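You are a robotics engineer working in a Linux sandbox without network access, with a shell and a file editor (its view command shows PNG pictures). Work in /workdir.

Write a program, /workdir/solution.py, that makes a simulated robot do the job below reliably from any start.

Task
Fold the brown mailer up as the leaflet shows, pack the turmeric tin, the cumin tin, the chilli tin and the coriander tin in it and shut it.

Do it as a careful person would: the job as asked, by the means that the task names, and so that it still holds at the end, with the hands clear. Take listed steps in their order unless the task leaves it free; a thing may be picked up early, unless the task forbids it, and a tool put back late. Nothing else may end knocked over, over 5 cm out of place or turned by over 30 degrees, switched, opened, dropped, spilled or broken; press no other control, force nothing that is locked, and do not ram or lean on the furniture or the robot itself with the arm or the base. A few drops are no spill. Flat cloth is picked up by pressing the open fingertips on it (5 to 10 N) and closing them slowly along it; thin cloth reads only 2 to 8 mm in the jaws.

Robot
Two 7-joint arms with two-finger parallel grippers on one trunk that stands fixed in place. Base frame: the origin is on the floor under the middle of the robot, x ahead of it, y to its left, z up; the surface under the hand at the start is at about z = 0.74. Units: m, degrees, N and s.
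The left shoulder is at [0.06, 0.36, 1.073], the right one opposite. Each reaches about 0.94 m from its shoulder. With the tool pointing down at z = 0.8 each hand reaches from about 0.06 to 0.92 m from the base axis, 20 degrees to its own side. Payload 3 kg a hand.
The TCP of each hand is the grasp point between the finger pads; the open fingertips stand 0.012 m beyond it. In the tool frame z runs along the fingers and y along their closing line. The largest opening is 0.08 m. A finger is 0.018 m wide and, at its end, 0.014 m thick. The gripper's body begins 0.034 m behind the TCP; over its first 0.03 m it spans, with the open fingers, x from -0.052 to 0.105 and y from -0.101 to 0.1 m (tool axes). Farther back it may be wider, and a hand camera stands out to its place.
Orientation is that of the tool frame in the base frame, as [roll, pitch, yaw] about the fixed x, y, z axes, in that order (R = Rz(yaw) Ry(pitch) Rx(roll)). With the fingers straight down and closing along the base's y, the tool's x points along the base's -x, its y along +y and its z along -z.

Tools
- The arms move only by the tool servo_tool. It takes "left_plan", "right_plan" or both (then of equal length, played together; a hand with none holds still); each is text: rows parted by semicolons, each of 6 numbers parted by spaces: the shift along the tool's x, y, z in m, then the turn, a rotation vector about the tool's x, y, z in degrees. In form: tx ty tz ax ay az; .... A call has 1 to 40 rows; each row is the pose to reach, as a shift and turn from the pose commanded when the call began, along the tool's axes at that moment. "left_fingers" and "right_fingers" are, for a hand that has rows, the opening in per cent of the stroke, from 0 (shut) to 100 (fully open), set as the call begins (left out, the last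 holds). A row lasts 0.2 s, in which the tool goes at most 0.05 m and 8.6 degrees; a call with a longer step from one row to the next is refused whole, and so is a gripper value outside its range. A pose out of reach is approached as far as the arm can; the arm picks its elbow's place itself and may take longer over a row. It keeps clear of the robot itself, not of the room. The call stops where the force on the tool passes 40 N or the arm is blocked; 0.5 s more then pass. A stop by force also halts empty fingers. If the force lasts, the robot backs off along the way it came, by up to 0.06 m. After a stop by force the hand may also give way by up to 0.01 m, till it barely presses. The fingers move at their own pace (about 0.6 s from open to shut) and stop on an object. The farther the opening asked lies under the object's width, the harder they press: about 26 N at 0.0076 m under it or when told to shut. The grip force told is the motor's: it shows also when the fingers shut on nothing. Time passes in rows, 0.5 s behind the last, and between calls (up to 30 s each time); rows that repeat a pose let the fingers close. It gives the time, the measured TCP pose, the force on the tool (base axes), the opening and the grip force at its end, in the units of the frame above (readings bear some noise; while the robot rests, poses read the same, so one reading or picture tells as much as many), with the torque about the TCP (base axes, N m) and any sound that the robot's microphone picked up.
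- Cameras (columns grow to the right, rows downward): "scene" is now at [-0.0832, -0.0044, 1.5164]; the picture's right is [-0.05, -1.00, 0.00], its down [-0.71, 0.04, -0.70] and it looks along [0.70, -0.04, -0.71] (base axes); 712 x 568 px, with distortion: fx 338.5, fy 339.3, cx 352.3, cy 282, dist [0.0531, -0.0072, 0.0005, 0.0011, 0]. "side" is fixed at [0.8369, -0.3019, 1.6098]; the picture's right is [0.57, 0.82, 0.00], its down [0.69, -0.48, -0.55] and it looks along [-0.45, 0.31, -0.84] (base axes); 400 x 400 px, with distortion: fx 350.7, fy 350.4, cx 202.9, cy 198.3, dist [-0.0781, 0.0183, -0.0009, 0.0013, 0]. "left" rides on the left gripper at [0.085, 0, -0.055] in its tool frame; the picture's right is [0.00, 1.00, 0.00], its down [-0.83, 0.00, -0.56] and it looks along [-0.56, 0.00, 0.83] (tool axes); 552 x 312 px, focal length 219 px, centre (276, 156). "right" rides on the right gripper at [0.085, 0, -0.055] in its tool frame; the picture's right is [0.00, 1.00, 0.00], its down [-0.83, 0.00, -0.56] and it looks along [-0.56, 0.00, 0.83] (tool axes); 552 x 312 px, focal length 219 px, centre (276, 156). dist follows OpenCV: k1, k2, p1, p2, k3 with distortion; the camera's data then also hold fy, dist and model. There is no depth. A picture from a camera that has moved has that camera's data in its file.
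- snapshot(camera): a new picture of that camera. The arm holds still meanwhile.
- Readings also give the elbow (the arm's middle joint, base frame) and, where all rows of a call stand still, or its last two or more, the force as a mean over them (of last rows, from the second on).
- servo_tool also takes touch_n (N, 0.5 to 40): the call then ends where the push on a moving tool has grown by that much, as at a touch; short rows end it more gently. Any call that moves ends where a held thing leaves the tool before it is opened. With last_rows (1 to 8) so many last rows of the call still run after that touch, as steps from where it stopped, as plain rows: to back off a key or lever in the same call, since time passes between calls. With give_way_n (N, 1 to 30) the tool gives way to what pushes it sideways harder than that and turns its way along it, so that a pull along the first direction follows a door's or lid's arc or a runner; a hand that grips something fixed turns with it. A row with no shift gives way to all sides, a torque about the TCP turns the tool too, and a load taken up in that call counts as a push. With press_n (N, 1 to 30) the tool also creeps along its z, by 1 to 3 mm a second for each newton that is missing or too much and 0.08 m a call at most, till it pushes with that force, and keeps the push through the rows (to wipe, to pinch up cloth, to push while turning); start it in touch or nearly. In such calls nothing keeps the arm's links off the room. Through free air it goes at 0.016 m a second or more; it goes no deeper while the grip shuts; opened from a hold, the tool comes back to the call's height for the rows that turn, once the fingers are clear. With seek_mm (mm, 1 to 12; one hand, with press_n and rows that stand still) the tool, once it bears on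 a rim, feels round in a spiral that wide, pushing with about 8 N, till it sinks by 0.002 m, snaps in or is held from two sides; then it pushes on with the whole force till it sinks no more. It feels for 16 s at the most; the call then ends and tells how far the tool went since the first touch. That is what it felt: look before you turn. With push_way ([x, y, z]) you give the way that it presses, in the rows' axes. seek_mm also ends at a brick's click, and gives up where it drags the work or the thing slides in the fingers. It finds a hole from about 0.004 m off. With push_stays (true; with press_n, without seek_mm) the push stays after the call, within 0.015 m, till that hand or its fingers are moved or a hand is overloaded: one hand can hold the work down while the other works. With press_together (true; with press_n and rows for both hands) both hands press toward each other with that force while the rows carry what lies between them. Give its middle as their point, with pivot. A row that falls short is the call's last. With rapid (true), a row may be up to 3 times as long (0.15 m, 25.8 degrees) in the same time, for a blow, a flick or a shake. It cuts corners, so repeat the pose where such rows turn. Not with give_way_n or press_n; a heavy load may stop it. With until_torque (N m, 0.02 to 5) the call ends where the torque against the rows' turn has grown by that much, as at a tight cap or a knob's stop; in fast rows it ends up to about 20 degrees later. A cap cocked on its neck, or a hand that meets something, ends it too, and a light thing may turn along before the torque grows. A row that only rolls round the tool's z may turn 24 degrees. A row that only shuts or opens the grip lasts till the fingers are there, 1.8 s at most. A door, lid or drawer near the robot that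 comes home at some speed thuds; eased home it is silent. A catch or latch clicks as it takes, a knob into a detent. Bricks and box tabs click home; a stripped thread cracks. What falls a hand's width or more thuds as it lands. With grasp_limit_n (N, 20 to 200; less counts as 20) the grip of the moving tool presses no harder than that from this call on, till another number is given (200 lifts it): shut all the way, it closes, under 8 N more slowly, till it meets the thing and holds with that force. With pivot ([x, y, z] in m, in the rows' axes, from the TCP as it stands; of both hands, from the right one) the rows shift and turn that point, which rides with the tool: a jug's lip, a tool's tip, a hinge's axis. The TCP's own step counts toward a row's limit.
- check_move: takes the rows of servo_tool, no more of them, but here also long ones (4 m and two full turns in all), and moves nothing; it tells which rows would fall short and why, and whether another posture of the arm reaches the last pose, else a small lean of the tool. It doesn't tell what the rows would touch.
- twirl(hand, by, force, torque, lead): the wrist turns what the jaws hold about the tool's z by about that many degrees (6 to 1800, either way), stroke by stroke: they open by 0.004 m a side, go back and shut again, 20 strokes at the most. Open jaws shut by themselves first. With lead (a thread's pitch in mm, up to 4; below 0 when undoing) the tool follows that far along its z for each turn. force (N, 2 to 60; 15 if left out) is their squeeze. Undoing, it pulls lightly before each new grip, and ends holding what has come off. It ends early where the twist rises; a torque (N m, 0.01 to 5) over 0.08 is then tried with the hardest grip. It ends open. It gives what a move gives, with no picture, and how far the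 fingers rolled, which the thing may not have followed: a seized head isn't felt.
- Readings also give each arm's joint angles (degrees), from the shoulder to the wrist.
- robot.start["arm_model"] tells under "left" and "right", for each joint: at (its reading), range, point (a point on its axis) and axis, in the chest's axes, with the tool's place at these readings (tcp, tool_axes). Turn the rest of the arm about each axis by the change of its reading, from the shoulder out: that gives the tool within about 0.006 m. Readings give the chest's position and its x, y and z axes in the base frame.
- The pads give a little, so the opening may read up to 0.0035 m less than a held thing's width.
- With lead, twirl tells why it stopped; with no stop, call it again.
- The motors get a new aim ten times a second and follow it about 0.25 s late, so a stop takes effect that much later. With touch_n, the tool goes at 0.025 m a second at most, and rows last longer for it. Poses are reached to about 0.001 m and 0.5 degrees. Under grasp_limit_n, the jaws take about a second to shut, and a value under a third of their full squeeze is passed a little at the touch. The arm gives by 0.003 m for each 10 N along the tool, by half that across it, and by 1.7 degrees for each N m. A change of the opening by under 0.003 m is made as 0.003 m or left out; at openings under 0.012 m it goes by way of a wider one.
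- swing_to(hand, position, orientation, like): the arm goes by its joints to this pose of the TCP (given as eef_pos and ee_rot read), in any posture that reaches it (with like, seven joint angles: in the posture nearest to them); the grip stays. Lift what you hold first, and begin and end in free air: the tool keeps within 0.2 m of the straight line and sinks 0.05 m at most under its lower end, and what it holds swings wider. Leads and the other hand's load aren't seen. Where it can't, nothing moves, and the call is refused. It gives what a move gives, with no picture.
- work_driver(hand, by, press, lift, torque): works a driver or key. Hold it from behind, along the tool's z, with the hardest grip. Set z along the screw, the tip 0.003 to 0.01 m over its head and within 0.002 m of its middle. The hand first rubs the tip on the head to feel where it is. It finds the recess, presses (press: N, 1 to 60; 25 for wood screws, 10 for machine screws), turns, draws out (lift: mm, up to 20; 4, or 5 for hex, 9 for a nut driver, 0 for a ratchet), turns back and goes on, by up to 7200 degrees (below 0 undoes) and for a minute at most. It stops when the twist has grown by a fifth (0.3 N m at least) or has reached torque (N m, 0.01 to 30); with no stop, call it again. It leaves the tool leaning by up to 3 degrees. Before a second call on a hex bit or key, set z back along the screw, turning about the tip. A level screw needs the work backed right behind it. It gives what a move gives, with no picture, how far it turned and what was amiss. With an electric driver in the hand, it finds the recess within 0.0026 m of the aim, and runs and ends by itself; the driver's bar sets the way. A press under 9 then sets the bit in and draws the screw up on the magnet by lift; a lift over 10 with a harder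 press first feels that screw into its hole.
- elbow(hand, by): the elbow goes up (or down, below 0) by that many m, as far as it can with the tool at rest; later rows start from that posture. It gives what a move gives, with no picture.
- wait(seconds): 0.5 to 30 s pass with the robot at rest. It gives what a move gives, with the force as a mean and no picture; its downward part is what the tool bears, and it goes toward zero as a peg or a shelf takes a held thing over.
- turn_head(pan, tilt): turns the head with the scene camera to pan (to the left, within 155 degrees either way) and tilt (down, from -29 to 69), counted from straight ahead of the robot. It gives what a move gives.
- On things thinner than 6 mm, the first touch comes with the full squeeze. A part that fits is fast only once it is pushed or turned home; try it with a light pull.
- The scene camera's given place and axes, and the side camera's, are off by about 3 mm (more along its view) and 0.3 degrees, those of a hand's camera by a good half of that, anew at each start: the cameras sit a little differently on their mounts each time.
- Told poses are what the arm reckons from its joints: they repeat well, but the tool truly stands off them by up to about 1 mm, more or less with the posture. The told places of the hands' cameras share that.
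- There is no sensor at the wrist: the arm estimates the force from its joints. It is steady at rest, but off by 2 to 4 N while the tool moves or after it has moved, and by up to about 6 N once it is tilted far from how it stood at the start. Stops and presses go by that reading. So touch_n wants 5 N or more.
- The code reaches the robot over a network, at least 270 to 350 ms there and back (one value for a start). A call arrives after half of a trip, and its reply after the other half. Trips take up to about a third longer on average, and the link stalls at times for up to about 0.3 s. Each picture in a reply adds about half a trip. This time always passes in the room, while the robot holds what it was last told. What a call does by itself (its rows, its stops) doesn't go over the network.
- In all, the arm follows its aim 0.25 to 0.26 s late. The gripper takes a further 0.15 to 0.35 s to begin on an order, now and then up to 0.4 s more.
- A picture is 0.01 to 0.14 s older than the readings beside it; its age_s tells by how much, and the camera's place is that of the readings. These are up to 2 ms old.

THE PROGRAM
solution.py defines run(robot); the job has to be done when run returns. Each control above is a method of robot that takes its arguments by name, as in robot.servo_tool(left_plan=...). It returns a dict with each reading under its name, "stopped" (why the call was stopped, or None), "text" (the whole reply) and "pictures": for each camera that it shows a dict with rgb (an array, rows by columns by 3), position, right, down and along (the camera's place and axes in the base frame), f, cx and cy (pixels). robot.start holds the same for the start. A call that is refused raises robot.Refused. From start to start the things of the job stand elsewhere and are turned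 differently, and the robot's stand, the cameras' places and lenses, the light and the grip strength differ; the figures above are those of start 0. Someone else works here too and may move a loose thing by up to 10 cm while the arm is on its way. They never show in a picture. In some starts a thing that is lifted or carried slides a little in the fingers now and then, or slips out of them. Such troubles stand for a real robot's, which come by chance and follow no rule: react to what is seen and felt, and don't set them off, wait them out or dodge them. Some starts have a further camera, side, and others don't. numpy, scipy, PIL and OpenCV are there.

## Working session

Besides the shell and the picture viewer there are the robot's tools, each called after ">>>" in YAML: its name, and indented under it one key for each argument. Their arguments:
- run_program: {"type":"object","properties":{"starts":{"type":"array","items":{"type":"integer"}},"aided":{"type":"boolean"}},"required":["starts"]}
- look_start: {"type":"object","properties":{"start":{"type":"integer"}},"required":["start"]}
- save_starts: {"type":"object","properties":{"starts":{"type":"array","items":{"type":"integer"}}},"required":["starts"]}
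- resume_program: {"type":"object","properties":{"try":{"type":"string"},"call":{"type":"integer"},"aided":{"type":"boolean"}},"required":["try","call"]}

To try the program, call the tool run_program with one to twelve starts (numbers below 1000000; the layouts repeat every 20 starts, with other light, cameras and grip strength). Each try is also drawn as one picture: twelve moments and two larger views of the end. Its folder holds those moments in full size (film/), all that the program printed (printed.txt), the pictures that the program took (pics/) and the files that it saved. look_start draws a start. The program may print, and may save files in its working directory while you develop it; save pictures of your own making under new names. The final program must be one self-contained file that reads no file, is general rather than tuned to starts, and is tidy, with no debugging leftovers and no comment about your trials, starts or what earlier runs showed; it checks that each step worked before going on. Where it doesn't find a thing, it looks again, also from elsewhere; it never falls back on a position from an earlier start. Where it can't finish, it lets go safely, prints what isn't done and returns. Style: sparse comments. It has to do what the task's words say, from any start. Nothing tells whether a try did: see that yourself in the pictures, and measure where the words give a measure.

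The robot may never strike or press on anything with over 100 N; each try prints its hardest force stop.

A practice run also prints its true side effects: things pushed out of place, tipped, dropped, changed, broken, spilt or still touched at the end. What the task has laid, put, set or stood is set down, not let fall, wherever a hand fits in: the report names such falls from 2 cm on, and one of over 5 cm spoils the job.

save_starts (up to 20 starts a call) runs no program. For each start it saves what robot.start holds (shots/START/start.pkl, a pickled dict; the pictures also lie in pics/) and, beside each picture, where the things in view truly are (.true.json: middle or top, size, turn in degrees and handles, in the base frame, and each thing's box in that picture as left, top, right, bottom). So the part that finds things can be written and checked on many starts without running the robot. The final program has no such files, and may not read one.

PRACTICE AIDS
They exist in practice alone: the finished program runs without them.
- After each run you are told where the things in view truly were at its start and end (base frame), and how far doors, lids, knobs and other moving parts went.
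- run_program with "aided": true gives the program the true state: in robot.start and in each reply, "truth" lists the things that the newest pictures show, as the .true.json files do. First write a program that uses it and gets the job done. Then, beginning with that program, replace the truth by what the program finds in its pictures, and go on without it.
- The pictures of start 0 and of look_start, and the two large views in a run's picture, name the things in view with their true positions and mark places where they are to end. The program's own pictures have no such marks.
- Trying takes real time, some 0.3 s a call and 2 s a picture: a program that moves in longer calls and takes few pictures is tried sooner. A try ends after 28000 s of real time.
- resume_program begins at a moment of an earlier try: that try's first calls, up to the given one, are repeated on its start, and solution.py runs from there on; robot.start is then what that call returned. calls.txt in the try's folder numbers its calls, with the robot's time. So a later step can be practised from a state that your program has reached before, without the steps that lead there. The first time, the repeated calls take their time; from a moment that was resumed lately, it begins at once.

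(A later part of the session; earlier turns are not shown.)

>>> run_program:
  starts: [327,325,370,398,356,376,383,384,348,337,393,324]

```text
start 327: the program ran to its end; ended at 1235 s after 565 calls; force stops 3, the hardest at 40 N; side effects: none; picture: runs/099_start327/film.png
truly, at the start (base frame, m): brown mailer middle [0.484, 0.061, 0.741], turned -93.0 degrees; turmeric tin middle [0.588, 0.269, 0.753], turned -65.0 degrees; brown mailer inside top [0.488, 0.061, 0.743], turned -93.0 degrees; cumin tin middle [0.7, 0.244, 0.753], turned -164.0 degrees; chilli tin middle [0.582, -0.232, 0.753], turned -159.0 degrees; coriander tin middle [0.657, -0.208, 0.753], turned 52.0 degrees; brown mailer left inner wall middle [0.493, 0.243, 0.741], turned to 0.0 degrees (shut 90.0, open 0.0); brown mailer left wall top middle [0.492, 0.213, 0.741], turned to 0.0 degrees (shut 90.0, open 0.0); brown mailer left back ear middle [0.57, 0.17, 0.741], turned to 0.0 degrees (shut 90.0, open 0.0); brown mailer left outer wall middle [0.49, 0.182, 0.741], turned to -0.0 degrees (shut 90.0, open 0.0); brown mailer left lid wing middle [0.651, 0.154, 0.741], turned to 0.0 degrees (shut 90.0, open 0.0); brown mailer left front ear middle [0.41, 0.178, 0.741], turned to -0.0 degrees (shut 90.0, open 0.0); leaflet middle [0.831, 0.02, 0.887], turned -90.0 degrees; brown mailer right lid wing middle [0.64, -0.05, 0.741], turned to 0.0 degrees (shut 90.0, open 0.0); brown mailer right back ear middle [0.558, -0.057, 0.741], turned to 0.0 degrees (shut 90.0, open 0.0); brown mailer back wall middle [0.565, 0.057, 0.741], turned to -0.0 degrees (shut 90.0, open 0.0)
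truly, at the end (base frame, m): brown mailer middle [0.506, 0.005, 0.741], turned -88.0 degrees; turmeric tin middle [0.486, 0.035, 0.756], turned -33.0 degrees; brown mailer inside top [0.51, 0.006, 0.743], turned -88.0 degrees; cumin tin middle [0.529, 0.038, 0.756], turned -122.0 degrees; chilli tin middle [0.487, -0.025, 0.756], turned 161.0 degrees; coriander tin middle [0.532, -0.023, 0.756], turned 13.0 degrees; brown mailer left wall top middle [0.502, 0.096, 0.796], turned to 91.4 degrees (shut 90.0, open 0.0); brown mailer right wall top middle [0.509, -0.085, 0.796], turned to 91.1 degrees (shut 90.0, open 0.0); brown mailer left outer wall middle [0.502, 0.099, 0.769], turned to 89.5 degrees (shut 90.0, open 0.0); brown mailer left back ear middle [0.532, 0.097, 0.767], turned to 89.5 degrees (shut 90.0, open 0.0); brown mailer left inner wall middle [0.503, 0.092, 0.769], turned to 87.9 degrees (shut 90.0, open 0.0); brown mailer left lid wing middle [0.503, 0.088, 0.775], turned to 88.8 degrees (shut 90.0, open 0.0); brown mailer left front ear middle [0.472, 0.094, 0.768], turned to 89.5 degrees (shut 90.0, open 0.0); brown mailer right outer wall middle [0.51, -0.088, 0.769], turned to 89.5 degrees (shut 90.0, open 0.0); brown mailer right back ear middle [0.539, -0.083, 0.767], turned to 89.5 degrees (shut 90.0, open 0.0); brown mailer right inner wall middle [0.509, -0.081, 0.769], turned to 88.2 degrees (shut 90.0, open 0.0)
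truly, parts that move: brown mailer left inner wall turns from 90 (shut) to 0 (open) degrees: 0 at the start, 0 to 99.8 on the way, 87.9 at the end; brown mailer left wall top turns from 90 (shut) to 0 (open) degrees: 0 at the start, -0.1 to 99.3 on the way, 91.4 at the end; brown mailer left back ear turns from 90 (shut) to 0 (open) degrees: 0 at the start, -4.2 to 126 on the way, 89.5 at the end; brown mailer left outer wall turns from 90 (shut) to 0 (open) degrees: -0 at the start, -0.2 to 90.5 on the way, 89.5 at the end; brown mailer left lid wing turns from 90 (shut) to 0 (open) degrees: 0 at the start, 0 to 172 on the way, 88.8 at the end; brown mailer left front ear turns from 90 (shut) to 0 (open) degrees: -0 at the start, -17.4 to 159.7 on the way, 89.5 at the end; brown mailer right lid wing turns from 90 (shut) to 0 (open) degrees: 0 at the start, -0.5 to 164.3 on the way, 88.8 at the end; brown mailer right back ear turns from 90 (shut) to 0 (open) degrees: 0 at the start, -1.3 to 126.1 on the way, 89.5 at the end
Starting again on shutting the lid: stopped in row 25 (right hand): the force on the tool passed its limit at 40 N (the readings are from after the stop); the commanded pose is now the measured one

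start 325: the program ran to its end; ended at 1133 s after 532 calls; force stops 0; side effects: none; picture: runs/099_start325/film.png
truly, at the start (base frame, m): brown mailer middle [0.503, -0.003, 0.741], turned -68.0 degrees; turmeric tin middle [0.523, 0.265, 0.753], turned -58.0 degrees; brown mailer inside top [0.507, -0.001, 0.743], turned -68.0 degrees; cumin tin middle [0.729, 0.201, 0.753], turned -92.0 degrees; chilli tin middle [0.509, -0.301, 0.753], turned -46.0 degrees; coriander tin middle [0.702, -0.249, 0.753], turned 69.0 degrees; brown mailer left lid wing middle [0.616, 0.152, 0.741], turned to 0.0 degrees (shut 90.0, open 0.0); brown mailer left back ear middle [0.536, 0.133, 0.741], turned to 0.0 degrees (shut 90.0, open 0.0); brown mailer left inner wall middle [0.436, 0.167, 0.741], turned to 0.0 degrees (shut 90.0, open 0.0); brown mailer left wall top middle [0.447, 0.138, 0.741], turned to 0.0 degrees (shut 90.0, open 0.0); brown mailer left outer wall middle [0.459, 0.11, 0.741], turned to -0.0 degrees (shut 90.0, open 0.0); brown mailer right inner wall middle [0.571, -0.172, 0.741], turned to 0.0 degrees (shut 90.0, open 0.0); brown mailer right wall top middle [0.56, -0.144, 0.741], turned to 0.0 degrees (shut 90.0, open 0.0); brown mailer right outer wall middle [0.548, -0.115, 0.741], turned to -0.0 degrees (shut 90.0, open 0.0); brown mailer right front ear middle [0.471, -0.138, 0.741], turned to -0.0 degrees (shut 90.0, open 0.0); brown mailer lid middle [0.653, 0.057, 0.741], turned to -0.0 degrees (shut 90.0, open 0.0)
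truly, at the end (base frame, m): brown mailer middle [0.495, 0.003, 0.741], turned -83.0 degrees; turmeric tin middle [0.471, 0.031, 0.756], turned -26.0 degrees; brown mailer inside top [0.499, 0.004, 0.743], turned -83.0 degrees; cumin tin middle [0.516, 0.037, 0.756], turned -49.0 degrees; chilli tin middle [0.479, -0.028, 0.756], turned -72.0 degrees; coriander tin middle [0.523, -0.024, 0.756], turned 40.0 degrees; brown mailer left wall top middle [0.484, 0.093, 0.796], turned to 90.6 degrees (shut 90.0, open 0.0); brown mailer right wall top middle [0.506, -0.086, 0.796], turned to 90.9 degrees (shut 90.0, open 0.0); brown mailer left back ear middle [0.513, 0.096, 0.767], turned to 89.5 degrees (shut 90.0, open 0.0); brown mailer left outer wall middle [0.483, 0.096, 0.769], turned to 89.5 degrees (shut 90.0, open 0.0); brown mailer right outer wall middle [0.507, -0.09, 0.769], turned to 89.5 degrees (shut 90.0, open 0.0); brown mailer left lid wing middle [0.484, 0.084, 0.776], turned to 90.1 degrees (shut 90.0, open 0.0); brown mailer left inner wall middle [0.484, 0.089, 0.769], turned to 88.7 degrees (shut 90.0, open 0.0); brown mailer right front ear middle [0.476, -0.09, 0.768], turned to 89.5 degrees (shut 90.0, open 0.0); brown mailer right lid wing middle [0.505, -0.079, 0.776], turned to 88.8 degrees (shut 90.0, open 0.0); brown mailer right inner wall middle [0.506, -0.083, 0.769], turned to 88.4 degrees (shut 90.0, open 0.0)
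truly, parts that move: brown mailer left lid wing turns from 90 (shut) to 0 (open) degrees: 0 at the start, 0 to 172 on the way, 90.1 at the end; brown mailer left back ear turns from 90 (shut) to 0 (open) degrees: 0 at the start, -5.1 to 128.5 on the way, 89.5 at the end; brown mailer left inner wall turns from 90 (shut) to 0 (open) degrees: 0 at the start, 0 to 105.3 on the way, 88.7 at the end; brown mailer left wall top turns from 90 (shut) to 0 (open) degrees: 0 at the start, -0.1 to 98.8 on the way, 90.6 at the end; brown mailer left outer wall turns from 90 (shut) to 0 (open) degrees: -0 at the start, -0.1 to 90.5 on the way, 89.5 at the end; brown mailer right inner wall turns from 90 (shut) to 0 (open) degrees: 0 at the start, 0 to 112.1 on the way, 88.4 at the end; brown mailer right wall top turns from 90 (shut) to 0 (open) degrees: 0 at the start, 0 to 92.5 on the way, 90.9 at the end; brown mailer right outer wall turns from 90 (shut) to 0 (open) degrees: -0 at the start, -0 to 90.5 on the way, 89.5 at the end

start 370: the program ran to its end; ended at 1187 s after 566 calls; force stops 0; side effects: none; picture: runs/099_start370/film.png
truly, at the start (base frame, m): brown mailer middle [0.447, -0.077, 0.741], turned -100.0 degrees; turmeric tin middle [0.622, 0.213, 0.753], turned 113.0 degrees; brown mailer inside top [0.451, -0.078, 0.743], turned -100.0 degrees; cumin tin middle [0.631, 0.131, 0.753], turned -14.0 degrees; chilli tin middle [0.653, -0.271, 0.753], turned -137.0 degrees; coriander tin middle [0.449, -0.352, 0.753], turned 64.0 degrees; brown mailer right back ear middle [0.507, -0.203, 0.741], turned to 0.0 degrees (shut 90.0, open 0.0); brown mailer right wall top middle [0.421, -0.227, 0.741], turned to 0.0 degrees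 (shut 90.0, open 0.0); brown mailer right inner wall middle [0.416, -0.257, 0.741], turned to 0.0 degrees (shut 90.0, open 0.0); brown mailer right outer wall middle [0.427, -0.196, 0.741], turned to -0.0 degrees (shut 90.0, open 0.0); brown mailer right lid wing middle [0.59, -0.205, 0.741], turned to 0.0 degrees (shut 90.0, open 0.0); brown mailer right front ear middle [0.349, -0.176, 0.741], turned to -0.0 degrees (shut 90.0, open 0.0); brown mailer back wall middle [0.528, -0.091, 0.741], turned to -0.0 degrees (shut 90.0, open 0.0); brown mailer lid middle [0.606, -0.105, 0.741], turned to -0.0 degrees (shut 90.0, open 0.0); leaflet middle [0.781, -0.044, 0.887], turned -89.0 degrees; brown mailer left inner wall middle [0.478, 0.102, 0.741], turned to 0.0 degrees (shut 90.0, open 0.0)
truly, at the end (base frame, m): brown mailer middle [0.508, 0.003, 0.741], turned -88.0 degrees; turmeric tin middle [0.49, 0.031, 0.756], turned 145.0 degrees; brown mailer inside top [0.512, 0.003, 0.743], turned -88.0 degrees; cumin tin middle [0.535, 0.033, 0.756], turned 36.0 degrees; chilli tin middle [0.535, -0.024, 0.756], turned 171.0 degrees; coriander tin middle [0.489, -0.028, 0.756], turned 37.0 degrees; brown mailer left wall top middle [0.505, 0.093, 0.797], turned to 90.4 degrees (shut 90.0, open 0.0); brown mailer right wall top middle [0.511, -0.088, 0.797], turned to 90.4 degrees (shut 90.0, open 0.0); brown mailer left outer wall middle [0.505, 0.096, 0.769], turned to 89.5 degrees (shut 90.0, open 0.0); brown mailer left back ear middle [0.535, 0.094, 0.767], turned to 89.5 degrees (shut 90.0, open 0.0); brown mailer right outer wall middle [0.511, -0.091, 0.769], turned to 89.5 degrees (shut 90.0, open 0.0); brown mailer left lid wing middle [0.505, 0.085, 0.776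], turned to 88.8 degrees (shut 90.0, open 0.0); brown mailer left inner wall middle [0.505, 0.089, 0.769], turned to 88.9 degrees (shut 90.0, open 0.0); brown mailer left front ear middle [0.474, 0.092, 0.768], turned to 89.5 degrees (shut 90.0, open 0.0); brown mailer right back ear middle [0.541, -0.086, 0.767], turned to 89.5 degrees (shut 90.0, open 0.0); brown mailer right lid wing middle [0.51, -0.08, 0.776], turned to 88.8 degrees (shut 90.0, open 0.0)
truly, parts that move: brown mailer right back ear turns from 90 (shut) to 0 (open) degrees: 0 at the start, -1.3 to 126.7 on the way, 89.5 at the end; brown mailer right wall top turns from 90 (shut) to 0 (open) degrees: 0 at the start, 0 to 97.4 on the way, 90.4 at the end; brown mailer right inner wall turns from 90 (shut) to 0 (open) degrees: 0 at the start, 0 to 110.6 on the way, 88.8 at the end; brown mailer right outer wall turns from 90 (shut) to 0 (open) degrees: -0 at the start, -0 to 90.5 on the way, 89.5 at the end; brown mailer right lid wing turns from 90 (shut) to 0 (open) degrees: 0 at the start, 0 to 164 on the way, 88.8 at the end; brown mailer right front ear turns from 90 (shut) to 0 (open) degrees: -0 at the start, -18.5 to 158.7 on the way, 89.5 at the end; brown mailer back wall turns from 90 (shut) to 0 (open) degrees: -0 at the start, -0 to 91.4 on the way, 91.2 at the end; brown mailer lid turns from 90 (shut) to 0 (open) degrees: -0 at the start, -0.7 to 89.6 on the way, 89.6 at the end

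start 398: the program ran to its end; ended at 1130 s after 529 calls; force stops 1, the hardest at 41 N; side effects: none; picture: runs/099_start398/film.png
truly, at the start (base frame, m): brown mailer middle [0.39, 0.014, 0.741], turned -75.0 degrees; turmeric tin middle [0.429, 0.283, 0.753], turned 12.0 degrees; brown mailer inside top [0.394, 0.015, 0.743], turned -75.0 degrees; cumin tin middle [0.633, 0.307, 0.753], turned -92.0 degrees; chilli tin middle [0.594, -0.28, 0.753], turned -126.0 degrees; coriander tin middle [0.793, -0.223, 0.753], turned 109.0 degrees; brown mailer left lid wing middle [0.521, 0.154, 0.741], turned to 0.0 degrees (shut 90.0, open 0.0); brown mailer left back ear middle [0.439, 0.144, 0.741], turned to 0.0 degrees (shut 90.0, open 0.0); leaflet middle [0.778, 0.041, 0.887], turned -88.0 degrees; brown mailer tuck flap middle [0.62, 0.074, 0.741], turned to -0.0 degrees (shut 90.0, open 0.0); brown mailer lid middle [0.546, 0.055, 0.741], turned to -0.0 degrees (shut 90.0, open 0.0); brown mailer right inner wall middle [0.437, -0.162, 0.741], turned to 0.0 degrees (shut 90.0, open 0.0); brown mailer back wall middle [0.469, 0.035, 0.741], turned to -0.0 degrees (shut 90.0, open 0.0); brown mailer right wall top middle [0.429, -0.133, 0.741], turned to 0.0 degrees (shut 90.0, open 0.0); brown mailer left wall top middle [0.351, 0.16, 0.741], turned to 0.0 degrees (shut 90.0, open 0.0); brown mailer left outer wall middle [0.359, 0.131, 0.741], turned to -0.0 degrees (shut 90.0, open 0.0)
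truly, at the end (base frame, m): brown mailer middle [0.509, 0.0, 0.741], turned -87.0 degrees; turmeric tin middle [0.488, 0.03, 0.756], turned 45.0 degrees; brown mailer inside top [0.513, 0.0, 0.743], turned -87.0 degrees; cumin tin middle [0.532, 0.033, 0.756], turned -98.0 degrees; chilli tin middle [0.489, -0.03, 0.756], turned -149.0 degrees; coriander tin middle [0.535, -0.029, 0.756], turned 58.0 degrees; brown mailer right wall top middle [0.514, -0.09, 0.797], turned to 90.4 degrees (shut 90.0, open 0.0); brown mailer left wall top middle [0.503, 0.09, 0.797], turned to 90.3 degrees (shut 90.0, open 0.0); brown mailer right outer wall middle [0.514, -0.093, 0.769], turned to 89.5 degrees (shut 90.0, open 0.0); brown mailer left outer wall middle [0.503, 0.093, 0.769], turned to 89.5 degrees (shut 90.0, open 0.0); brown mailer left back ear middle [0.533, 0.092, 0.767], turned to 89.5 degrees (shut 90.0, open 0.0); brown mailer right lid wing middle [0.513, -0.082, 0.776], turned to 88.8 degrees (shut 90.0, open 0.0); brown mailer right inner wall middle [0.514, -0.086, 0.769], turned to 88.9 degrees (shut 90.0, open 0.0); brown mailer left lid wing middle [0.504, 0.082, 0.776], turned to 88.8 degrees (shut 90.0, open 0.0); brown mailer left inner wall middle [0.504, 0.086, 0.769], turned to 89.0 degrees (shut 90.0, open 0.0); brown mailer right back ear middle [0.544, -0.088, 0.767], turned to 89.5 degrees (shut 90.0, open 0.0)
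truly, parts that move: brown mailer left lid wing turns from 90 (shut) to 0 (open) degrees: 0 at the start, 0 to 172 on the way, 88.8 at the end; brown mailer left back ear turns from 90 (shut) to 0 (open) degrees: 0 at the start, -4 to 125.5 on the way, 89.5 at the end; brown mailer tuck flap turns from 90 (shut) to 0 (open) degrees: -0 at the start, -1.4 to 117.1 on the way, 90.4 at the end; brown mailer lid turns from 90 (shut) to 0 (open) degrees: -0 at the start, -0.3 to 89.2 on the way, 89.2 at the end; brown mailer right inner wall turns from 90 (shut) to 0 (open) degrees: 0 at the start, 0 to 111.7 on the way, 88.9 at the end; brown mailer back wall turns from 90 (shut) to 0 (open) degrees: -0 at the start, -0 to 91.4 on the way, 91.3 at the end; brown mailer right wall top turns from 90 (shut) to 0 (open) degrees: 0 at the start, 0 to 91.9 on the way, 90.4 at the end; brown mailer left wall top turns from 90 (shut) to 0 (open) degrees: 0 at the start, -0.1 to 98.4 on the way, 90.3 at the end
Starting again on shutting the lid: stopped in row 28 (right hand): the force on the tool passed its limit at 41 N (the readings are from after the stop); the commanded pose is now the measured one

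start 356: the program ran to its end; ended at 1181 s after 531 calls; force stops 0; side effects: none; picture: runs/099_start356/film.png
truly, at the start (base frame, m): brown mailer middle [0.543, -0.066, 0.741], turned -85.0 degrees; turmeric tin middle [0.774, 0.264, 0.753], turned -173.0 degrees; brown mailer inside top [0.547, -0.066, 0.743], turned -85.0 degrees; cumin tin middle [0.598, 0.202, 0.753], turned 79.0 degrees; chilli tin middle [0.719, -0.32, 0.753], turned 66.0 degrees; coriander tin middle [0.746, -0.246, 0.753], turned -160.0 degrees; brown mailer right inner wall middle [0.559, -0.248, 0.741], turned to 0.0 degrees (shut 90.0, open 0.0); brown mailer right wall top middle [0.556, -0.217, 0.741], turned to 0.0 degrees (shut 90.0, open 0.0); brown mailer right outer wall middle [0.553, -0.187, 0.741], turned to -0.0 degrees (shut 90.0, open 0.0); brown mailer right back ear middle [0.633, -0.172, 0.741], turned to 0.0 degrees (shut 90.0, open 0.0); brown mailer left inner wall middle [0.527, 0.115, 0.741], turned to 0.0 degrees (shut 90.0, open 0.0); brown mailer right front ear middle [0.473, -0.186, 0.741], turned to -0.0 degrees (shut 90.0, open 0.0); brown mailer left wall top middle [0.53, 0.085, 0.741], turned to 0.0 degrees (shut 90.0, open 0.0); brown mailer left outer wall middle [0.533, 0.054, 0.741], turned to -0.0 degrees (shut 90.0, open 0.0); brown mailer left back ear middle [0.613, 0.054, 0.741], turned to 0.0 degrees (shut 90.0, open 0.0); brown mailer left front ear middle [0.453, 0.04, 0.741], turned to -0.0 degrees (shut 90.0, open 0.0)
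truly, at the end (base frame, m): brown mailer middle [0.504, 0.001, 0.741], turned -87.0 degrees; turmeric tin middle [0.527, 0.031, 0.756], turned -120.0 degrees; brown mailer inside top [0.508, 0.001, 0.743], turned -87.0 degrees; cumin tin middle [0.483, 0.029, 0.756], turned 113.0 degrees; chilli tin middle [0.529, -0.025, 0.756], turned 38.0 degrees; coriander tin middle [0.485, -0.029, 0.756], turned 173.0 degrees; brown mailer right wall top middle [0.509, -0.089, 0.797], turned to 90.3 degrees (shut 90.0, open 0.0); brown mailer left wall top middle [0.498, 0.091, 0.797], turned to 90.4 degrees (shut 90.0, open 0.0); brown mailer right outer wall middle [0.509, -0.092, 0.769], turned to 89.5 degrees (shut 90.0, open 0.0); brown mailer left outer wall middle [0.498, 0.094, 0.769], turned to 89.5 degrees (shut 90.0, open 0.0); brown mailer left back ear middle [0.528, 0.093, 0.767], turned to 89.5 degrees (shut 90.0, open 0.0); brown mailer right lid wing middle [0.508, -0.081, 0.776], turned to 88.8 degrees (shut 90.0, open 0.0); brown mailer right front ear middle [0.478, -0.091, 0.768], turned to 89.5 degrees (shut 90.0, open 0.0); brown mailer left lid wing middle [0.498, 0.083, 0.776], turned to 88.8 degrees (shut 90.0, open 0.0); brown mailer right inner wall middle [0.509, -0.085, 0.769], turned to 88.9 degrees (shut 90.0, open 0.0); brown mailer right back ear middle [0.539, -0.087, 0.767], turned to 89.5 degrees (shut 90.0, open 0.0)
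truly, parts that move: brown mailer right inner wall turns from 90 (shut) to 0 (open) degrees: 0 at the start, 0 to 110.8 on the way, 88.9 at the end; brown mailer right wall top turns from 90 (shut) to 0 (open) degrees: 0 at the start, 0 to 91.7 on the way, 90.3 at the end; brown mailer right outer wall turns from 90 (shut) to 0 (open) degrees: -0 at the start, -0 to 90.5 on the way, 89.5 at the end; brown mailer right back ear turns from 90 (shut) to 0 (open) degrees: 0 at the start, -1.3 to 124.9 on the way, 89.5 at the end; brown mailer left inner wall turns from 90 (shut) to 0 (open) degrees: 0 at the start, 0 to 104.5 on the way, 88.9 at the end; brown mailer right front ear turns from 90 (shut) to 0 (open) degrees: -0 at the start, -12.9 to 159.3 on the way, 89.5 at the end; brown mailer left wall top turns from 90 (shut) to 0 (open) degrees: 0 at the start, -0.1 to 98.7 on the way, 90.4 at the end; brown mailer left outer wall turns from 90 (shut) to 0 (open) degrees: -0 at the start, -0.2 to 90.5 on the way, 89.5 at the end

start 376: the program ran to its end; ended at 1120 s after 524 calls; force stops 0; side effects: none; picture: runs/099_start376/film.png
truly, at the start (base frame, m): brown mailer middle [0.543, -0.066, 0.741], turned -85.0 degrees; turmeric tin middle [0.774, 0.264, 0.753], turned -173.0 degrees; brown mailer inside top [0.547, -0.066, 0.743], turned -85.0 degrees; cumin tin middle [0.598, 0.202, 0.753], turned 79.0 degrees; chilli tin middle [0.719, -0.32, 0.753], turned 66.0 degrees; coriander tin middle [0.746, -0.246, 0.753], turned -160.0 degrees; brown mailer right front ear middle [0.473, -0.186, 0.741], turned to -0.0 degrees (shut 90.0, open 0.0); brown mailer right wall top middle [0.556, -0.217, 0.741], turned to 0.0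 degrees (shut 90.0, open 0.0); brown mailer right outer wall middle [0.553, -0.187, 0.741], turned to -0.0 degrees (shut 90.0, open 0.0); brown mailer right inner wall middle [0.559, -0.248, 0.741], turned to 0.0 degrees (shut 90.0, open 0.0); brown mailer front wall middle [0.462, -0.073, 0.741], turned to 0.0 degrees (shut 90.0, open 0.0); brown mailer right back ear middle [0.633, -0.172, 0.741], turned to 0.0 degrees (shut 90.0, open 0.0); brown mailer left inner wall middle [0.527, 0.115, 0.741], turned to 0.0 degrees (shut 90.0, open 0.0); brown mailer left wall top middle [0.53, 0.085, 0.741], turned to 0.0 degrees (shut 90.0, open 0.0); brown mailer back wall middle [0.624, -0.059, 0.741], turned to -0.0 degrees (shut 90.0, open 0.0); brown mailer left back ear middle [0.613, 0.054, 0.741], turned to 0.0 degrees (shut 90.0, open 0.0)
truly, at the end (base frame, m): brown mailer middle [0.507, 0.0, 0.741], turned -87.0 degrees; turmeric tin middle [0.532, 0.029, 0.756], turned -121.0 degrees; brown mailer inside top [0.511, 0.0, 0.743], turned -87.0 degrees; cumin tin middle [0.488, 0.029, 0.756], turned 112.0 degrees; chilli tin middle [0.535, -0.027, 0.756], turned 37.0 degrees; coriander tin middle [0.491, -0.03, 0.756], turned 170.0 degrees; brown mailer right wall top middle [0.512, -0.09, 0.797], turned to 89.9 degrees (shut 90.0, open 0.0); brown mailer left wall top middle [0.503, 0.09, 0.796], turned to 90.5 degrees (shut 90.0, open 0.0); brown mailer right outer wall middle [0.512, -0.093, 0.769], turned to 89.5 degrees (shut 90.0, open 0.0); brown mailer left outer wall middle [0.502, 0.093, 0.769], turned to 89.5 degrees (shut 90.0, open 0.0); brown mailer left back ear middle [0.532, 0.092, 0.767], turned to 89.5 degrees (shut 90.0, open 0.0); brown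 mailer right front ear middle [0.481, -0.092, 0.768], turned to 89.5 degrees (shut 90.0, open 0.0); brown mailer right lid wing middle [0.511, -0.082, 0.776], turned to 88.8 degrees (shut 90.0, open 0.0); brown mailer right inner wall middle [0.512, -0.086, 0.77], turned to 89.3 degrees (shut 90.0, open 0.0); brown mailer left lid wing middle [0.503, 0.082, 0.776], turned to 88.8 degrees (shut 90.0, open 0.0); brown mailer right back ear middle [0.542, -0.088, 0.767], turned to 89.5 degrees (shut 90.0, open 0.0)
truly, parts that move: brown mailer right front ear turns from 90 (shut) to 0 (open) degrees: -0 at the start, -22 to 158.7 on the way, 89.5 at the end; brown mailer right wall top turns from 90 (shut) to 0 (open) degrees: 0 at the start, 0 to 94.7 on the way, 89.9 at the end; brown mailer right outer wall turns from 90 (shut) to 0 (open) degrees: -0 at the start, -0 to 90.5 on the way, 89.5 at the end; brown mailer right inner wall turns from 90 (shut) to 0 (open) degrees: 0 at the start, 0 to 109.9 on the way, 89.3 at the end; brown mailer front wall turns from 90 (shut) to 0 (open) degrees: 0 at the start, 0 to 144.1 on the way, 89.1 at the end; brown mailer right back ear turns from 90 (shut) to 0 (open) degrees: 0 at the start, -1.3 to 126.2 on the way, 89.5 at the end; brown mailer left inner wall turns from 90 (shut) to 0 (open) degrees: 0 at the start, 0 to 104.5 on the way, 88.7 at the end; brown mailer left wall top turns from 90 (shut) to 0 (open) degrees: 0 at the start, -0.1 to 98.5 on the way, 90.5 at the end

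start 383: the program ran to its end; ended at 1028 s after 471 calls; force stops 0; side effects: none; picture: runs/099_start383/film.png
truly, at the start (base frame, m): brown mailer middle [0.397, 0.011, 0.741], turned -87.0 degrees; turmeric tin middle [0.555, 0.264, 0.753], turned 118.0 degrees; brown mailer inside top [0.401, 0.011, 0.743], turned -87.0 degrees; cumin tin middle [0.665, 0.342, 0.753], turned -86.0 degrees; chilli tin middle [0.583, -0.301, 0.753], turned -149.0 degrees; coriander tin middle [0.676, -0.28, 0.753], turned -151.0 degrees; brown mailer right back ear middle [0.482, -0.099, 0.741], turned to 0.0 degrees (shut 90.0, open 0.0); brown mailer right inner wall middle [0.405, -0.171, 0.741], turned to 0.0 degrees (shut 90.0, open 0.0); brown mailer right wall top middle [0.404, -0.141, 0.741], turned to 0.0 degrees (shut 90.0, open 0.0); brown mailer right lid wing middle [0.564, -0.084, 0.741], turned to 0.0 degrees (shut 90.0, open 0.0); brown mailer right outer wall middle [0.403, -0.11, 0.741], turned to -0.0 degrees (shut 90.0, open 0.0); brown mailer left inner wall middle [0.389, 0.193, 0.741], turned to 0.0 degrees (shut 90.0, open 0.0); brown mailer left back ear middle [0.472, 0.128, 0.741], turned to 0.0 degrees (shut 90.0, open 0.0); brown mailer left wall top middle [0.391, 0.162, 0.741], turned to 0.0 degrees (shut 90.0, open 0.0); brown mailer left lid wing middle [0.555, 0.12, 0.741], turned to 0.0 degrees (shut 90.0, open 0.0); brown mailer left outer wall middle [0.392, 0.132, 0.741], turned to -0.0 degrees (shut 90.0, open 0.0)
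truly, at the end (base frame, m): brown mailer middle [0.506, -0.001, 0.741], turned -87.0 degrees; turmeric tin middle [0.531, 0.031, 0.756], turned 104.0 degrees; cumin tin middle [0.487, 0.028, 0.756], turned -68.0 degrees; chilli tin middle [0.488, -0.031, 0.756], turned -177.0 degrees; coriander tin middle [0.533, -0.028, 0.756], turned 175.0 degrees; brown mailer right wall top middle [0.51, -0.091, 0.797], turned to 90.4 degrees (shut 90.0, open 0.0); brown mailer left wall top middle [0.502, 0.089, 0.796], turned to 90.6 degrees (shut 90.0, open 0.0); brown mailer right outer wall middle [0.51, -0.094, 0.769], turned to 89.5 degrees (shut 90.0, open 0.0); brown mailer left outer wall middle [0.501, 0.093, 0.769], turned to 89.5 degrees (shut 90.0, open 0.0); brown mailer left back ear middle [0.531, 0.091, 0.767], turned to 89.5 degrees (shut 90.0, open 0.0); brown mailer right lid wing middle [0.51, -0.083, 0.776], turned to 88.8 degrees (shut 90.0, open 0.0); brown mailer right front ear middle [0.479, -0.092, 0.768], turned to 89.5 degrees (shut 90.0, open 0.0); brown mailer right inner wall middle [0.51, -0.087, 0.769], turned to 88.9 degrees (shut 90.0, open 0.0); brown mailer left lid wing middle [0.502, 0.082, 0.776], turned to 88.8 degrees (shut 90.0, open 0.0); brown mailer left inner wall middle [0.502, 0.086, 0.769], turned to 88.6 degrees (shut 90.0, open 0.0); brown mailer left front ear middle [0.471, 0.088, 0.768], turned to 89.5 degrees (shut 90.0, open 0.0)
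truly, parts that move: brown mailer right back ear turns from 90 (shut) to 0 (open) degrees: 0 at the start, -1.2 to 126.3 on the way, 89.5 at the end; brown mailer right inner wall turns from 90 (shut) to 0 (open) degrees: 0 at the start, 0 to 111.1 on the way, 88.9 at the end; brown mailer right wall top turns from 90 (shut) to 0 (open) degrees: 0 at the start, 0 to 93.8 on the way, 90.4 at the end; brown mailer right lid wing turns from 90 (shut) to 0 (open) degrees: 0 at the start, -0.5 to 162.8 on the way, 88.8 at the end; brown mailer right outer wall turns from 90 (shut) to 0 (open) degrees: -0 at the start, -0 to 90.5 on the way, 89.5 at the end; brown mailer left inner wall turns from 90 (shut) to 0 (open) degrees: 0 at the start, 0 to 104 on the way, 88.6 at the end; brown mailer left back ear turns from 90 (shut) to 0 (open) degrees: 0 at the start, -4 to 125.2 on the way, 89.5 at the end; brown mailer left wall top turns from 90 (shut) to 0 (open) degrees: 0 at the start, -0.1 to 99.1 on the way, 90.6 at the end

start 384: the program ran to its end; ended at 1116 s after 518 calls; force stops 0; side effects: none; picture: runs/099_start384/film.png
truly, at the start (base frame, m): brown mailer middle [0.402, 0.088, 0.741], turned -113.0 degrees; turmeric tin middle [0.572, 0.368, 0.753], turned -122.0 degrees; brown mailer inside top [0.406, 0.086, 0.743], turned -113.0 degrees; cumin tin middle [0.619, 0.251, 0.753], turned -28.0 degrees; chilli tin middle [0.557, -0.293, 0.753], turned 26.0 degrees; coriander tin middle [0.582, -0.162, 0.753], turned 177.0 degrees; leaflet middle [0.781, 0.02, 0.887], turned -90.0 degrees; brown mailer left inner wall middle [0.475, 0.255, 0.741], turned to 0.0 degrees (shut 90.0, open 0.0); brown mailer left wall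 top middle [0.463, 0.227, 0.741], turned to 0.0 degrees (shut 90.0, open 0.0); brown mailer left outer wall middle [0.45, 0.199, 0.741], turned to -0.0 degrees (shut 90.0, open 0.0); brown mailer left back ear middle [0.521, 0.16, 0.741], turned to 0.0 degrees (shut 90.0, open 0.0); brown mailer left front ear middle [0.374, 0.224, 0.741], turned to -0.0 degrees (shut 90.0, open 0.0); brown mailer left lid wing middle [0.592, 0.117, 0.741], turned to 0.0 degrees (shut 90.0, open 0.0); leaflet middle [0.932, -0.225, 0.885], turned 90.0 degrees; brown mailer back wall middle [0.477, 0.055, 0.741], turned to -0.0 degrees (shut 90.0, open 0.0); brown mailer tuck flap middle [0.621, -0.007, 0.741], turned to -0.0 degrees (shut 90.0, open 0.0)
truly, at the end (base frame, m): brown mailer middle [0.508, 0.0, 0.741], turned -87.0 degrees; turmeric tin middle [0.486, 0.028, 0.756], turned -89.0 degrees; brown mailer inside top [0.512, 0.0, 0.743], turned -87.0 degrees; cumin tin middle [0.531, 0.032, 0.756], turned 15.0 degrees; chilli tin middle [0.489, -0.031, 0.756], turned -1.0 degrees; coriander tin middle [0.533, -0.028, 0.756], turned 127.0 degrees; brown mailer left wall top middle [0.504, 0.09, 0.797], turned to 90.5 degrees (shut 90.0, open 0.0); brown mailer right wall top middle [0.513, -0.09, 0.796], turned to 90.9 degrees (shut 90.0, open 0.0); brown mailer left outer wall middle [0.503, 0.093, 0.769], turned to 89.5 degrees (shut 90.0, open 0.0); brown mailer right outer wall middle [0.513, -0.094, 0.769], turned to 89.5 degrees (shut 90.0, open 0.0); brown mailer left back ear middle [0.533, 0.091, 0.767], turned to 89.5 degrees (shut 90.0, open 0.0); brown mailer right front ear middle [0.482, -0.092, 0.768], turned to 89.5 degrees (shut 90.0, open 0.0); brown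 mailer left lid wing middle [0.504, 0.082, 0.776], turned to 89.7 degrees (shut 90.0, open 0.0); brown mailer left inner wall middle [0.504, 0.086, 0.769], turned to 88.8 degrees (shut 90.0, open 0.0); brown mailer right lid wing middle [0.512, -0.082, 0.776], turned to 88.8 degrees (shut 90.0, open 0.0); brown mailer right inner wall middle [0.513, -0.086, 0.769], turned to 88.4 degrees (shut 90.0, open 0.0)
truly, parts that move: brown mailer left inner wall turns from 90 (shut) to 0 (open) degrees: 0 at the start, 0 to 105.8 on the way, 88.8 at the end; brown mailer left wall top turns from 90 (shut) to 0 (open) degrees: 0 at the start, -0.1 to 98.9 on the way, 90.5 at the end; brown mailer left outer wall turns from 90 (shut) to 0 (open) degrees: -0 at the start, -0.2 to 90.5 on the way, 89.5 at the end; brown mailer left back ear turns from 90 (shut) to 0 (open) degrees: 0 at the start, -3.9 to 125.8 on the way, 89.5 at the end; brown mailer left front ear turns from 90 (shut) to 0 (open) degrees: -0 at the start, -18.3 to 159.4 on the way, 89.5 at the end; brown mailer left lid wing turns from 90 (shut) to 0 (open) degrees: 0 at the start, 0 to 172 on the way, 89.7 at the end; brown mailer back wall turns from 90 (shut) to 0 (open) degrees: -0 at the start, -0 to 91.4 on the way, 91.2 at the end; brown mailer tuck flap turns from 90 (shut) to 0 (open) degrees: -0 at the start, -1.5 to 114.2 on the way, 90.2 at the end

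start 348: the program ran to its end; ended at 1175 s after 521 calls; force stops 1, the hardest at 40 N; side effects: none; picture: runs/099_start348/film.png
truly, at the start (base frame, m): brown mailer middle [0.36, -0.059, 0.741], turned -74.0 degrees; turmeric tin middle [0.498, 0.28, 0.753], turned 157.0 degrees; brown mailer inside top [0.363, -0.058, 0.743], turned -74.0 degrees; cumin tin middle [0.472, 0.191, 0.753], turned 104.0 degrees; chilli tin middle [0.506, -0.215, 0.753], turned -12.0 degrees; coriander tin middle [0.645, -0.335, 0.753], turned -128.0 degrees; brown mailer left lid wing middle [0.488, 0.083, 0.741], turned to 0.0 degrees (shut 90.0, open 0.0); leaflet middle [0.735, -0.014, 0.887], turned -89.0 degrees; brown mailer tuck flap middle [0.589, 0.005, 0.741], turned to -0.0 degrees (shut 90.0, open 0.0); brown mailer left back ear middle [0.406, 0.072, 0.741], turned to 0.0 degrees (shut 90.0, open 0.0); brown mailer lid middle [0.515, -0.016, 0.741], turned to -0.0 degrees (shut 90.0, open 0.0); brown mailer right lid wing middle [0.543, -0.114, 0.741], turned to 0.0 degrees (shut 90.0, open 0.0); leaflet middle [0.882, -0.275, 0.885], turned 90.0 degrees; brown mailer right back ear middle [0.467, -0.147, 0.741], turned to 0.0 degrees (shut 90.0, open 0.0); brown mailer right inner wall middle [0.409, -0.235, 0.741], turned to 0.0 degrees (shut 90.0, open 0.0); brown mailer back wall middle [0.438, -0.037, 0.741], turned to -0.0 degrees (shut 90.0, open 0.0)
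truly, at the end (base frame, m): brown mailer middle [0.495, 0.004, 0.741], turned -88.0 degrees; turmeric tin middle [0.519, 0.036, 0.756], turned -161.0 degrees; brown mailer inside top [0.499, 0.004, 0.743], turned -88.0 degrees; cumin tin middle [0.472, 0.032, 0.756], turned 137.0 degrees; chilli tin middle [0.475, -0.027, 0.756], turned -39.0 degrees; coriander tin middle [0.521, -0.025, 0.756], turned -144.0 degrees; brown mailer left wall top middle [0.492, 0.094, 0.796], turned to 91.1 degrees (shut 90.0, open 0.0); brown mailer right wall top middle [0.498, -0.086, 0.797], turned to 89.9 degrees (shut 90.0, open 0.0); brown mailer left outer wall middle [0.492, 0.097, 0.769], turned to 89.5 degrees (shut 90.0, open 0.0); brown mailer left back ear middle [0.522, 0.095, 0.767], turned to 89.5 degrees (shut 90.0, open 0.0); brown mailer left lid wing middle [0.493, 0.086, 0.776], turned to 88.8 degrees (shut 90.0, open 0.0); brown mailer left inner wall middle [0.492, 0.09, 0.769], turned to 88.2 degrees (shut 90.0, open 0.0); brown mailer right outer wall middle [0.498, -0.09, 0.769], turned to 89.5 degrees (shut 90.0, open 0.0); brown mailer right back ear middle [0.528, -0.085, 0.767], turned to 89.5 degrees (shut 90.0, open 0.0); brown mailer left front ear middle [0.461, 0.093, 0.768], turned to 89.5 degrees (shut 90.0, open 0.0); brown mailer right lid wing middle [0.498, -0.079, 0.776], turned to 88.8 degrees (shut 90.0, open 0.0)
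truly, parts that move: brown mailer left lid wing turns from 90 (shut) to 0 (open) degrees: 0 at the start, 0 to 172 on the way, 88.8 at the end; brown mailer tuck flap turns from 90 (shut) to 0 (open) degrees: -0 at the start, -1.8 to 111.6 on the way, 89.6 at the end; brown mailer left back ear turns from 90 (shut) to 0 (open) degrees: 0 at the start, -3.8 to 125.8 on the way, 89.5 at the end; brown mailer lid turns from 90 (shut) to 0 (open) degrees: -0 at the start, -0.3 to 90 on the way, 90 at the end; brown mailer right lid wing turns from 90 (shut) to 0 (open) degrees: 0 at the start, 0 to 163.5 on the way, 88.8 at the end; brown mailer right back ear turns from 90 (shut) to 0 (open) degrees: 0 at the start, -1.3 to 125.3 on the way, 89.5 at the end; brown mailer right inner wall turns from 90 (shut) to 0 (open) degrees: 0 at the start, 0 to 108.8 on the way, 89.3 at the end; brown mailer back wall turns from 90 (shut) to 0 (open) degrees: -0 at the start, -0 to 91.4 on the way, 90.7 at the end
Starting again on shutting the lid: stopped in row 3 (right hand): the force on the tool passed its limit at 40 N (the readings are from after the stop); the commanded pose is now the measured one

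start 337: the program ran to its end; ended at 1108 s after 521 calls; force stops 0; side effects: none; picture: runs/099_start337/film.png
truly, at the start (base frame, m): brown mailer middle [0.524, 0.019, 0.741], turned -108.0 degrees; turmeric tin middle [0.673, 0.254, 0.753], turned 128.0 degrees; brown mailer inside top [0.528, 0.017, 0.743], turned -108.0 degrees; cumin tin middle [0.575, 0.276, 0.753], turned -94.0 degrees; chilli tin middle [0.643, -0.388, 0.753], turned 46.0 degrees; coriander tin middle [0.73, -0.247, 0.753], turned 169.0 degrees; brown mailer left inner wall middle [0.58, 0.192, 0.741], turned to 0.0 degrees (shut 90.0, open 0.0); brown mailer left wall top middle [0.571, 0.163, 0.741], turned to 0.0 degrees (shut 90.0, open 0.0); brown mailer left outer wall middle [0.561, 0.134, 0.741], turned to -0.0 degrees (shut 90.0, open 0.0); brown mailer left front ear middle [0.483, 0.151, 0.741], turned to -0.0 degrees (shut 90.0, open 0.0); brown mailer left back ear middle [0.635, 0.102, 0.741], turned to 0.0 degrees (shut 90.0, open 0.0); brown mailer right back ear middle [0.566, -0.114, 0.741], turned to 0.0 degrees (shut 90.0, open 0.0); brown mailer right inner wall middle [0.469, -0.155, 0.741], turned to 0.0 degrees (shut 90.0, open 0.0); brown mailer right lid wing middle [0.648, -0.128, 0.741], turned to 0.0 degrees (shut 90.0, open 0.0); brown mailer right wall top middle [0.478, -0.126, 0.741], turned to 0.0 degrees (shut 90.0, open 0.0); brown mailer right outer wall middle [0.487, -0.097, 0.741], turned to -0.0 degrees (shut 90.0, open 0.0)
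truly, at the end (base frame, m): brown mailer middle [0.506, 0.001, 0.741], turned -88.0 degrees; turmeric tin middle [0.53, 0.031, 0.756], turned 171.0 degrees; brown mailer inside top [0.51, 0.001, 0.743], turned -88.0 degrees; cumin tin middle [0.485, 0.03, 0.756], turned -62.0 degrees; chilli tin middle [0.487, -0.029, 0.756], turned 17.0 degrees; coriander tin middle [0.532, -0.028, 0.756], turned 126.0 degrees; brown mailer left wall top middle [0.504, 0.091, 0.796], turned to 90.7 degrees (shut 90.0, open 0.0); brown mailer right wall top middle [0.509, -0.089, 0.797], turned to 88.9 degrees (shut 90.0, open 0.0); brown mailer left outer wall middle [0.503, 0.094, 0.769], turned to 89.5 degrees (shut 90.0, open 0.0); brown mailer right outer wall middle [0.509, -0.093, 0.769], turned to 89.5 degrees (shut 90.0, open 0.0); brown mailer left back ear middle [0.533, 0.092, 0.767], turned to 89.5 degrees (shut 90.0, open 0.0); brown mailer left lid wing middle [0.504, 0.083, 0.776], turned to 88.8 degrees (shut 90.0, open 0.0); brown mailer left inner wall middle [0.504, 0.087, 0.769], turned to 88.6 degrees (shut 90.0, open 0.0); brown mailer right back ear middle [0.538, -0.088, 0.767], turned to 89.5 degrees (shut 90.0, open 0.0); brown mailer right lid wing middle [0.508, -0.082, 0.776], turned to 88.8 degrees (shut 90.0, open 0.0); brown mailer right inner wall middle [0.509, -0.085, 0.77], turned to 90.3 degrees (shut 90.0, open 0.0)
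truly, parts that move: brown mailer left inner wall turns from 90 (shut) to 0 (open) degrees: 0 at the start, 0 to 105.5 on the way, 88.6 at the end; brown mailer left wall top turns from 90 (shut) to 0 (open) degrees: 0 at the start, -0.1 to 99.3 on the way, 90.7 at the end; brown mailer left outer wall turns from 90 (shut) to 0 (open) degrees: -0 at the start, -0.2 to 90.5 on the way, 89.5 at the end; brown mailer left front ear turns from 90 (shut) to 0 (open) degrees: -0 at the start, -14.3 to 159 on the way, 89.5 at the end; brown mailer left back ear turns from 90 (shut) to 0 (open) degrees: 0 at the start, -3.7 to 127.4 on the way, 89.5 at the end; brown mailer right back ear turns from 90 (shut) to 0 (open) degrees: 0 at the start, -1.2 to 124.8 on the way, 89.5 at the end; brown mailer right inner wall turns from 90 (shut) to 0 (open) degrees: 0 at the start, 0 to 110.4 on the way, 90.3 at the end; brown mailer right lid wing turns from 90 (shut) to 0 (open) degrees: 0 at the start, 0 to 164.1 on the way, 88.8 at the end

start 393: the program ran to its end; ended at 1133 s after 523 calls; force stops 0; side effects: none; picture: runs/099_start393/film.png
truly, at the start (base frame, m): brown mailer middle [0.426, -0.087, 0.741], turned -125.0 degrees; turmeric tin middle [0.568, 0.143, 0.753], turned -4.0 degrees; brown mailer inside top [0.429, -0.089, 0.743], turned -125.0 degrees; cumin tin middle [0.67, 0.136, 0.753], turned -57.0 degrees; chilli tin middle [0.516, -0.339, 0.753], turned 29.0 degrees; coriander tin middle [0.674, -0.277, 0.753], turned 81.0 degrees; brown mailer right lid wing middle [0.499, -0.264, 0.741], turned to 0.0 degrees (shut 90.0, open 0.0); brown mailer right back ear middle [0.425, -0.226, 0.741], turned to 0.0 degrees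 (shut 90.0, open 0.0); brown mailer left inner wall middle [0.532, 0.062, 0.741], turned to 0.0 degrees (shut 90.0, open 0.0); brown mailer left wall top middle [0.514, 0.037, 0.741], turned to 0.0 degrees (shut 90.0, open 0.0); leaflet middle [0.779, -0.019, 0.887], turned -91.0 degrees; brown mailer right wall top middle [0.338, -0.21, 0.741], turned to 0.0 degrees (shut 90.0, open 0.0); brown mailer right inner wall middle [0.32, -0.235, 0.741], turned to 0.0 degrees (shut 90.0, open 0.0); brown mailer right outer wall middle [0.356, -0.185, 0.741], turned to -0.0 degrees (shut 90.0, open 0.0); brown mailer left outer wall middle [0.496, 0.012, 0.741], turned to -0.0 degrees (shut 90.0, open 0.0); brown mailer lid middle [0.557, -0.18, 0.741], turned to -0.0 degrees (shut 90.0, open 0.0)
truly, at the end (base frame, m): brown mailer middle [0.493, 0.008, 0.741], turned -81.0 degrees; turmeric tin middle [0.467, 0.032, 0.756], turned 35.0 degrees; brown mailer inside top [0.497, 0.008, 0.743], turned -81.0 degrees; cumin tin middle [0.515, 0.04, 0.756], turned -2.0 degrees; chilli tin middle [0.479, -0.028, 0.756], turned 3.0 degrees; coriander tin middle [0.522, -0.02, 0.756], turned 65.0 degrees; brown mailer left wall top middle [0.48, 0.097, 0.796], turned to 91.3 degrees (shut 90.0, open 0.0); brown mailer left back ear middle [0.509, 0.101, 0.767], turned to 89.5 degrees (shut 90.0, open 0.0); brown mailer right wall top middle [0.507, -0.081, 0.797], turned to 89.8 degrees (shut 90.0, open 0.0); brown mailer left outer wall middle [0.479, 0.1, 0.769], turned to 89.5 degrees (shut 90.0, open 0.0); brown mailer left inner wall middle [0.48, 0.093, 0.769], turned to 88.0 degrees (shut 90.0, open 0.0); brown mailer left lid wing middle [0.481, 0.088, 0.775], turned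 to 91.8 degrees (shut 90.0, open 0.0); brown mailer right outer wall middle [0.507, -0.085, 0.769], turned to 89.5 degrees (shut 90.0, open 0.0); brown mailer right front ear middle [0.476, -0.086, 0.768], turned to 89.5 degrees (shut 90.0, open 0.0); brown mailer left front ear middle [0.449, 0.092, 0.768], turned to 89.5 degrees (shut 90.0, open 0.0); brown mailer right inner wall middle [0.506, -0.078, 0.77], turned to 89.5 degrees (shut 90.0, open 0.0)
truly, parts that move: brown mailer right lid wing turns from 90 (shut) to 0 (open) degrees: 0 at the start, -0.5 to 163.9 on the way, 88.8 at the end; brown mailer right back ear turns from 90 (shut) to 0 (open) degrees: 0 at the start, -1.3 to 126.1 on the way, 89.5 at the end; brown mailer left inner wall turns from 90 (shut) to 0 (open) degrees: 0 at the start, 0 to 108.7 on the way, 88 at the end; brown mailer left wall top turns from 90 (shut) to 0 (open) degrees: 0 at the start, -0.1 to 99.4 on the way, 91.3 at the end; brown mailer right wall top turns from 90 (shut) to 0 (open) degrees: 0 at the start, 0 to 93.1 on the way, 89.8 at the end; brown mailer right inner wall turns from 90 (shut) to 0 (open) degrees: 0 at the start, 0 to 111 on the way, 89.5 at the end; brown mailer right outer wall turns from 90 (shut) to 0 (open) degrees: -0 at the start, -0 to 90.5 on the way, 89.5 at the end; brown mailer left outer wall turns from 90 (shut) to 0 (open) degrees: -0 at the start, -0.1 to 90.5 on the way, 89.5 at the end

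start 324: the program ran to its end; ended at 1073 s after 515 calls; force stops 0; side effects: none; picture: runs/099_start324/film.png
truly, at the start (base frame, m): brown mailer middle [0.403, 0.087, 0.741], turned -113.0 degrees; turmeric tin middle [0.572, 0.368, 0.753], turned -123.0 degrees; brown mailer inside top [0.406, 0.086, 0.743], turned -113.0 degrees; cumin tin middle [0.619, 0.25, 0.753], turned -28.0 degrees; chilli tin middle [0.557, -0.293, 0.753], turned 26.0 degrees; coriander tin middle [0.582, -0.162, 0.753], turned 177.0 degrees; brown mailer right lid wing middle [0.511, -0.071, 0.741], turned to 0.0 degrees (shut 90.0, open 0.0); brown mailer right back ear middle [0.431, -0.049, 0.741], turned to 0.0 degrees (shut 90.0, open 0.0); brown mailer right inner wall middle [0.33, -0.08, 0.741], turned to 0.0 degrees (shut 90.0, open 0.0); brown mailer right wall top middle [0.342, -0.052, 0.741], turned to 0.0 degrees (shut 90.0, open 0.0); brown mailer lid middle [0.551, 0.023, 0.741], turned to -0.0 degrees (shut 90.0, open 0.0); brown mailer right outer wall middle [0.355, -0.024, 0.741], turned to -0.0 degrees (shut 90.0, open 0.0); brown mailer tuck flap middle [0.621, -0.007, 0.741], turned to -0.0 degrees (shut 90.0, open 0.0); brown mailer back wall middle [0.477, 0.055, 0.741], turned to -0.0 degrees (shut 90.0, open 0.0); brown mailer left inner wall middle [0.475, 0.255, 0.741], turned to 0.0 degrees (shut 90.0, open 0.0); brown mailer left wall top middle [0.463, 0.227, 0.741], turned to 0.0 degrees (shut 90.0, open 0.0)
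truly, at the end (base frame, m): brown mailer middle [0.51, 0.004, 0.741], turned -89.0 degrees; turmeric tin middle [0.491, 0.035, 0.756], turned -91.0 degrees; brown mailer inside top [0.514, 0.005, 0.743], turned -89.0 degrees; cumin tin middle [0.536, 0.036, 0.756], turned 12.0 degrees; chilli tin middle [0.491, -0.026, 0.756], turned -8.0 degrees; coriander tin middle [0.539, -0.023, 0.756], turned 125.0 degrees; brown mailer left wall top middle [0.509, 0.095, 0.796], turned to 91.6 degrees (shut 90.0, open 0.0); brown mailer right wall top middle [0.512, -0.086, 0.797], turned to 89.7 degrees (shut 90.0, open 0.0); brown mailer left outer wall middle [0.508, 0.098, 0.769], turned to 89.5 degrees (shut 90.0, open 0.0); brown mailer left back ear middle [0.538, 0.095, 0.767], turned to 89.5 degrees (shut 90.0, open 0.0); brown mailer left lid wing middle [0.509, 0.087, 0.775], turned to 88.8 degrees (shut 90.0, open 0.0); brown mailer left inner wall middle [0.509, 0.091, 0.769], turned to 87.7 degrees (shut 90.0, open 0.0); brown mailer left front ear middle [0.478, 0.094, 0.768], turned to 89.5 degrees (shut 90.0, open 0.0); brown mailer right outer wall middle [0.512, -0.089, 0.769], turned to 89.5 degrees (shut 90.0, open 0.0); brown mailer right back ear middle [0.542, -0.085, 0.767], turned to 89.5 degrees (shut 90.0, open 0.0); brown mailer right inner wall middle [0.512, -0.082, 0.77], turned to 89.5 degrees (shut 90.0, open 0.0)
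truly, parts that move: brown mailer right lid wing turns from 90 (shut) to 0 (open) degrees: 0 at the start, 0 to 164.5 on the way, 88.8 at the end; brown mailer right back ear turns from 90 (shut) to 0 (open) degrees: 0 at the start, -1.2 to 125 on the way, 89.5 at the end; brown mailer right inner wall turns from 90 (shut) to 0 (open) degrees: 0 at the start, 0 to 110.5 on the way, 89.5 at the end; brown mailer right wall top turns from 90 (shut) to 0 (open) degrees: 0 at the start, 0 to 96.3 on the way, 89.7 at the end; brown mailer lid turns from 90 (shut) to 0 (open) degrees: -0 at the start, -0.6 to 90.2 on the way, 90.2 at the end; brown mailer right outer wall turns from 90 (shut) to 0 (open) degrees: -0 at the start, -0 to 90.5 on the way, 89.5 at the end; brown mailer tuck flap turns from 90 (shut) to 0 (open) degrees: -0 at the start, -1.3 to 112.9 on the way, 89.3 at the end; brown mailer back wall turns from 90 (shut) to 0 (open) degrees: -0 at the start, -0 to 91.4 on the way, 91.2 at the end
```

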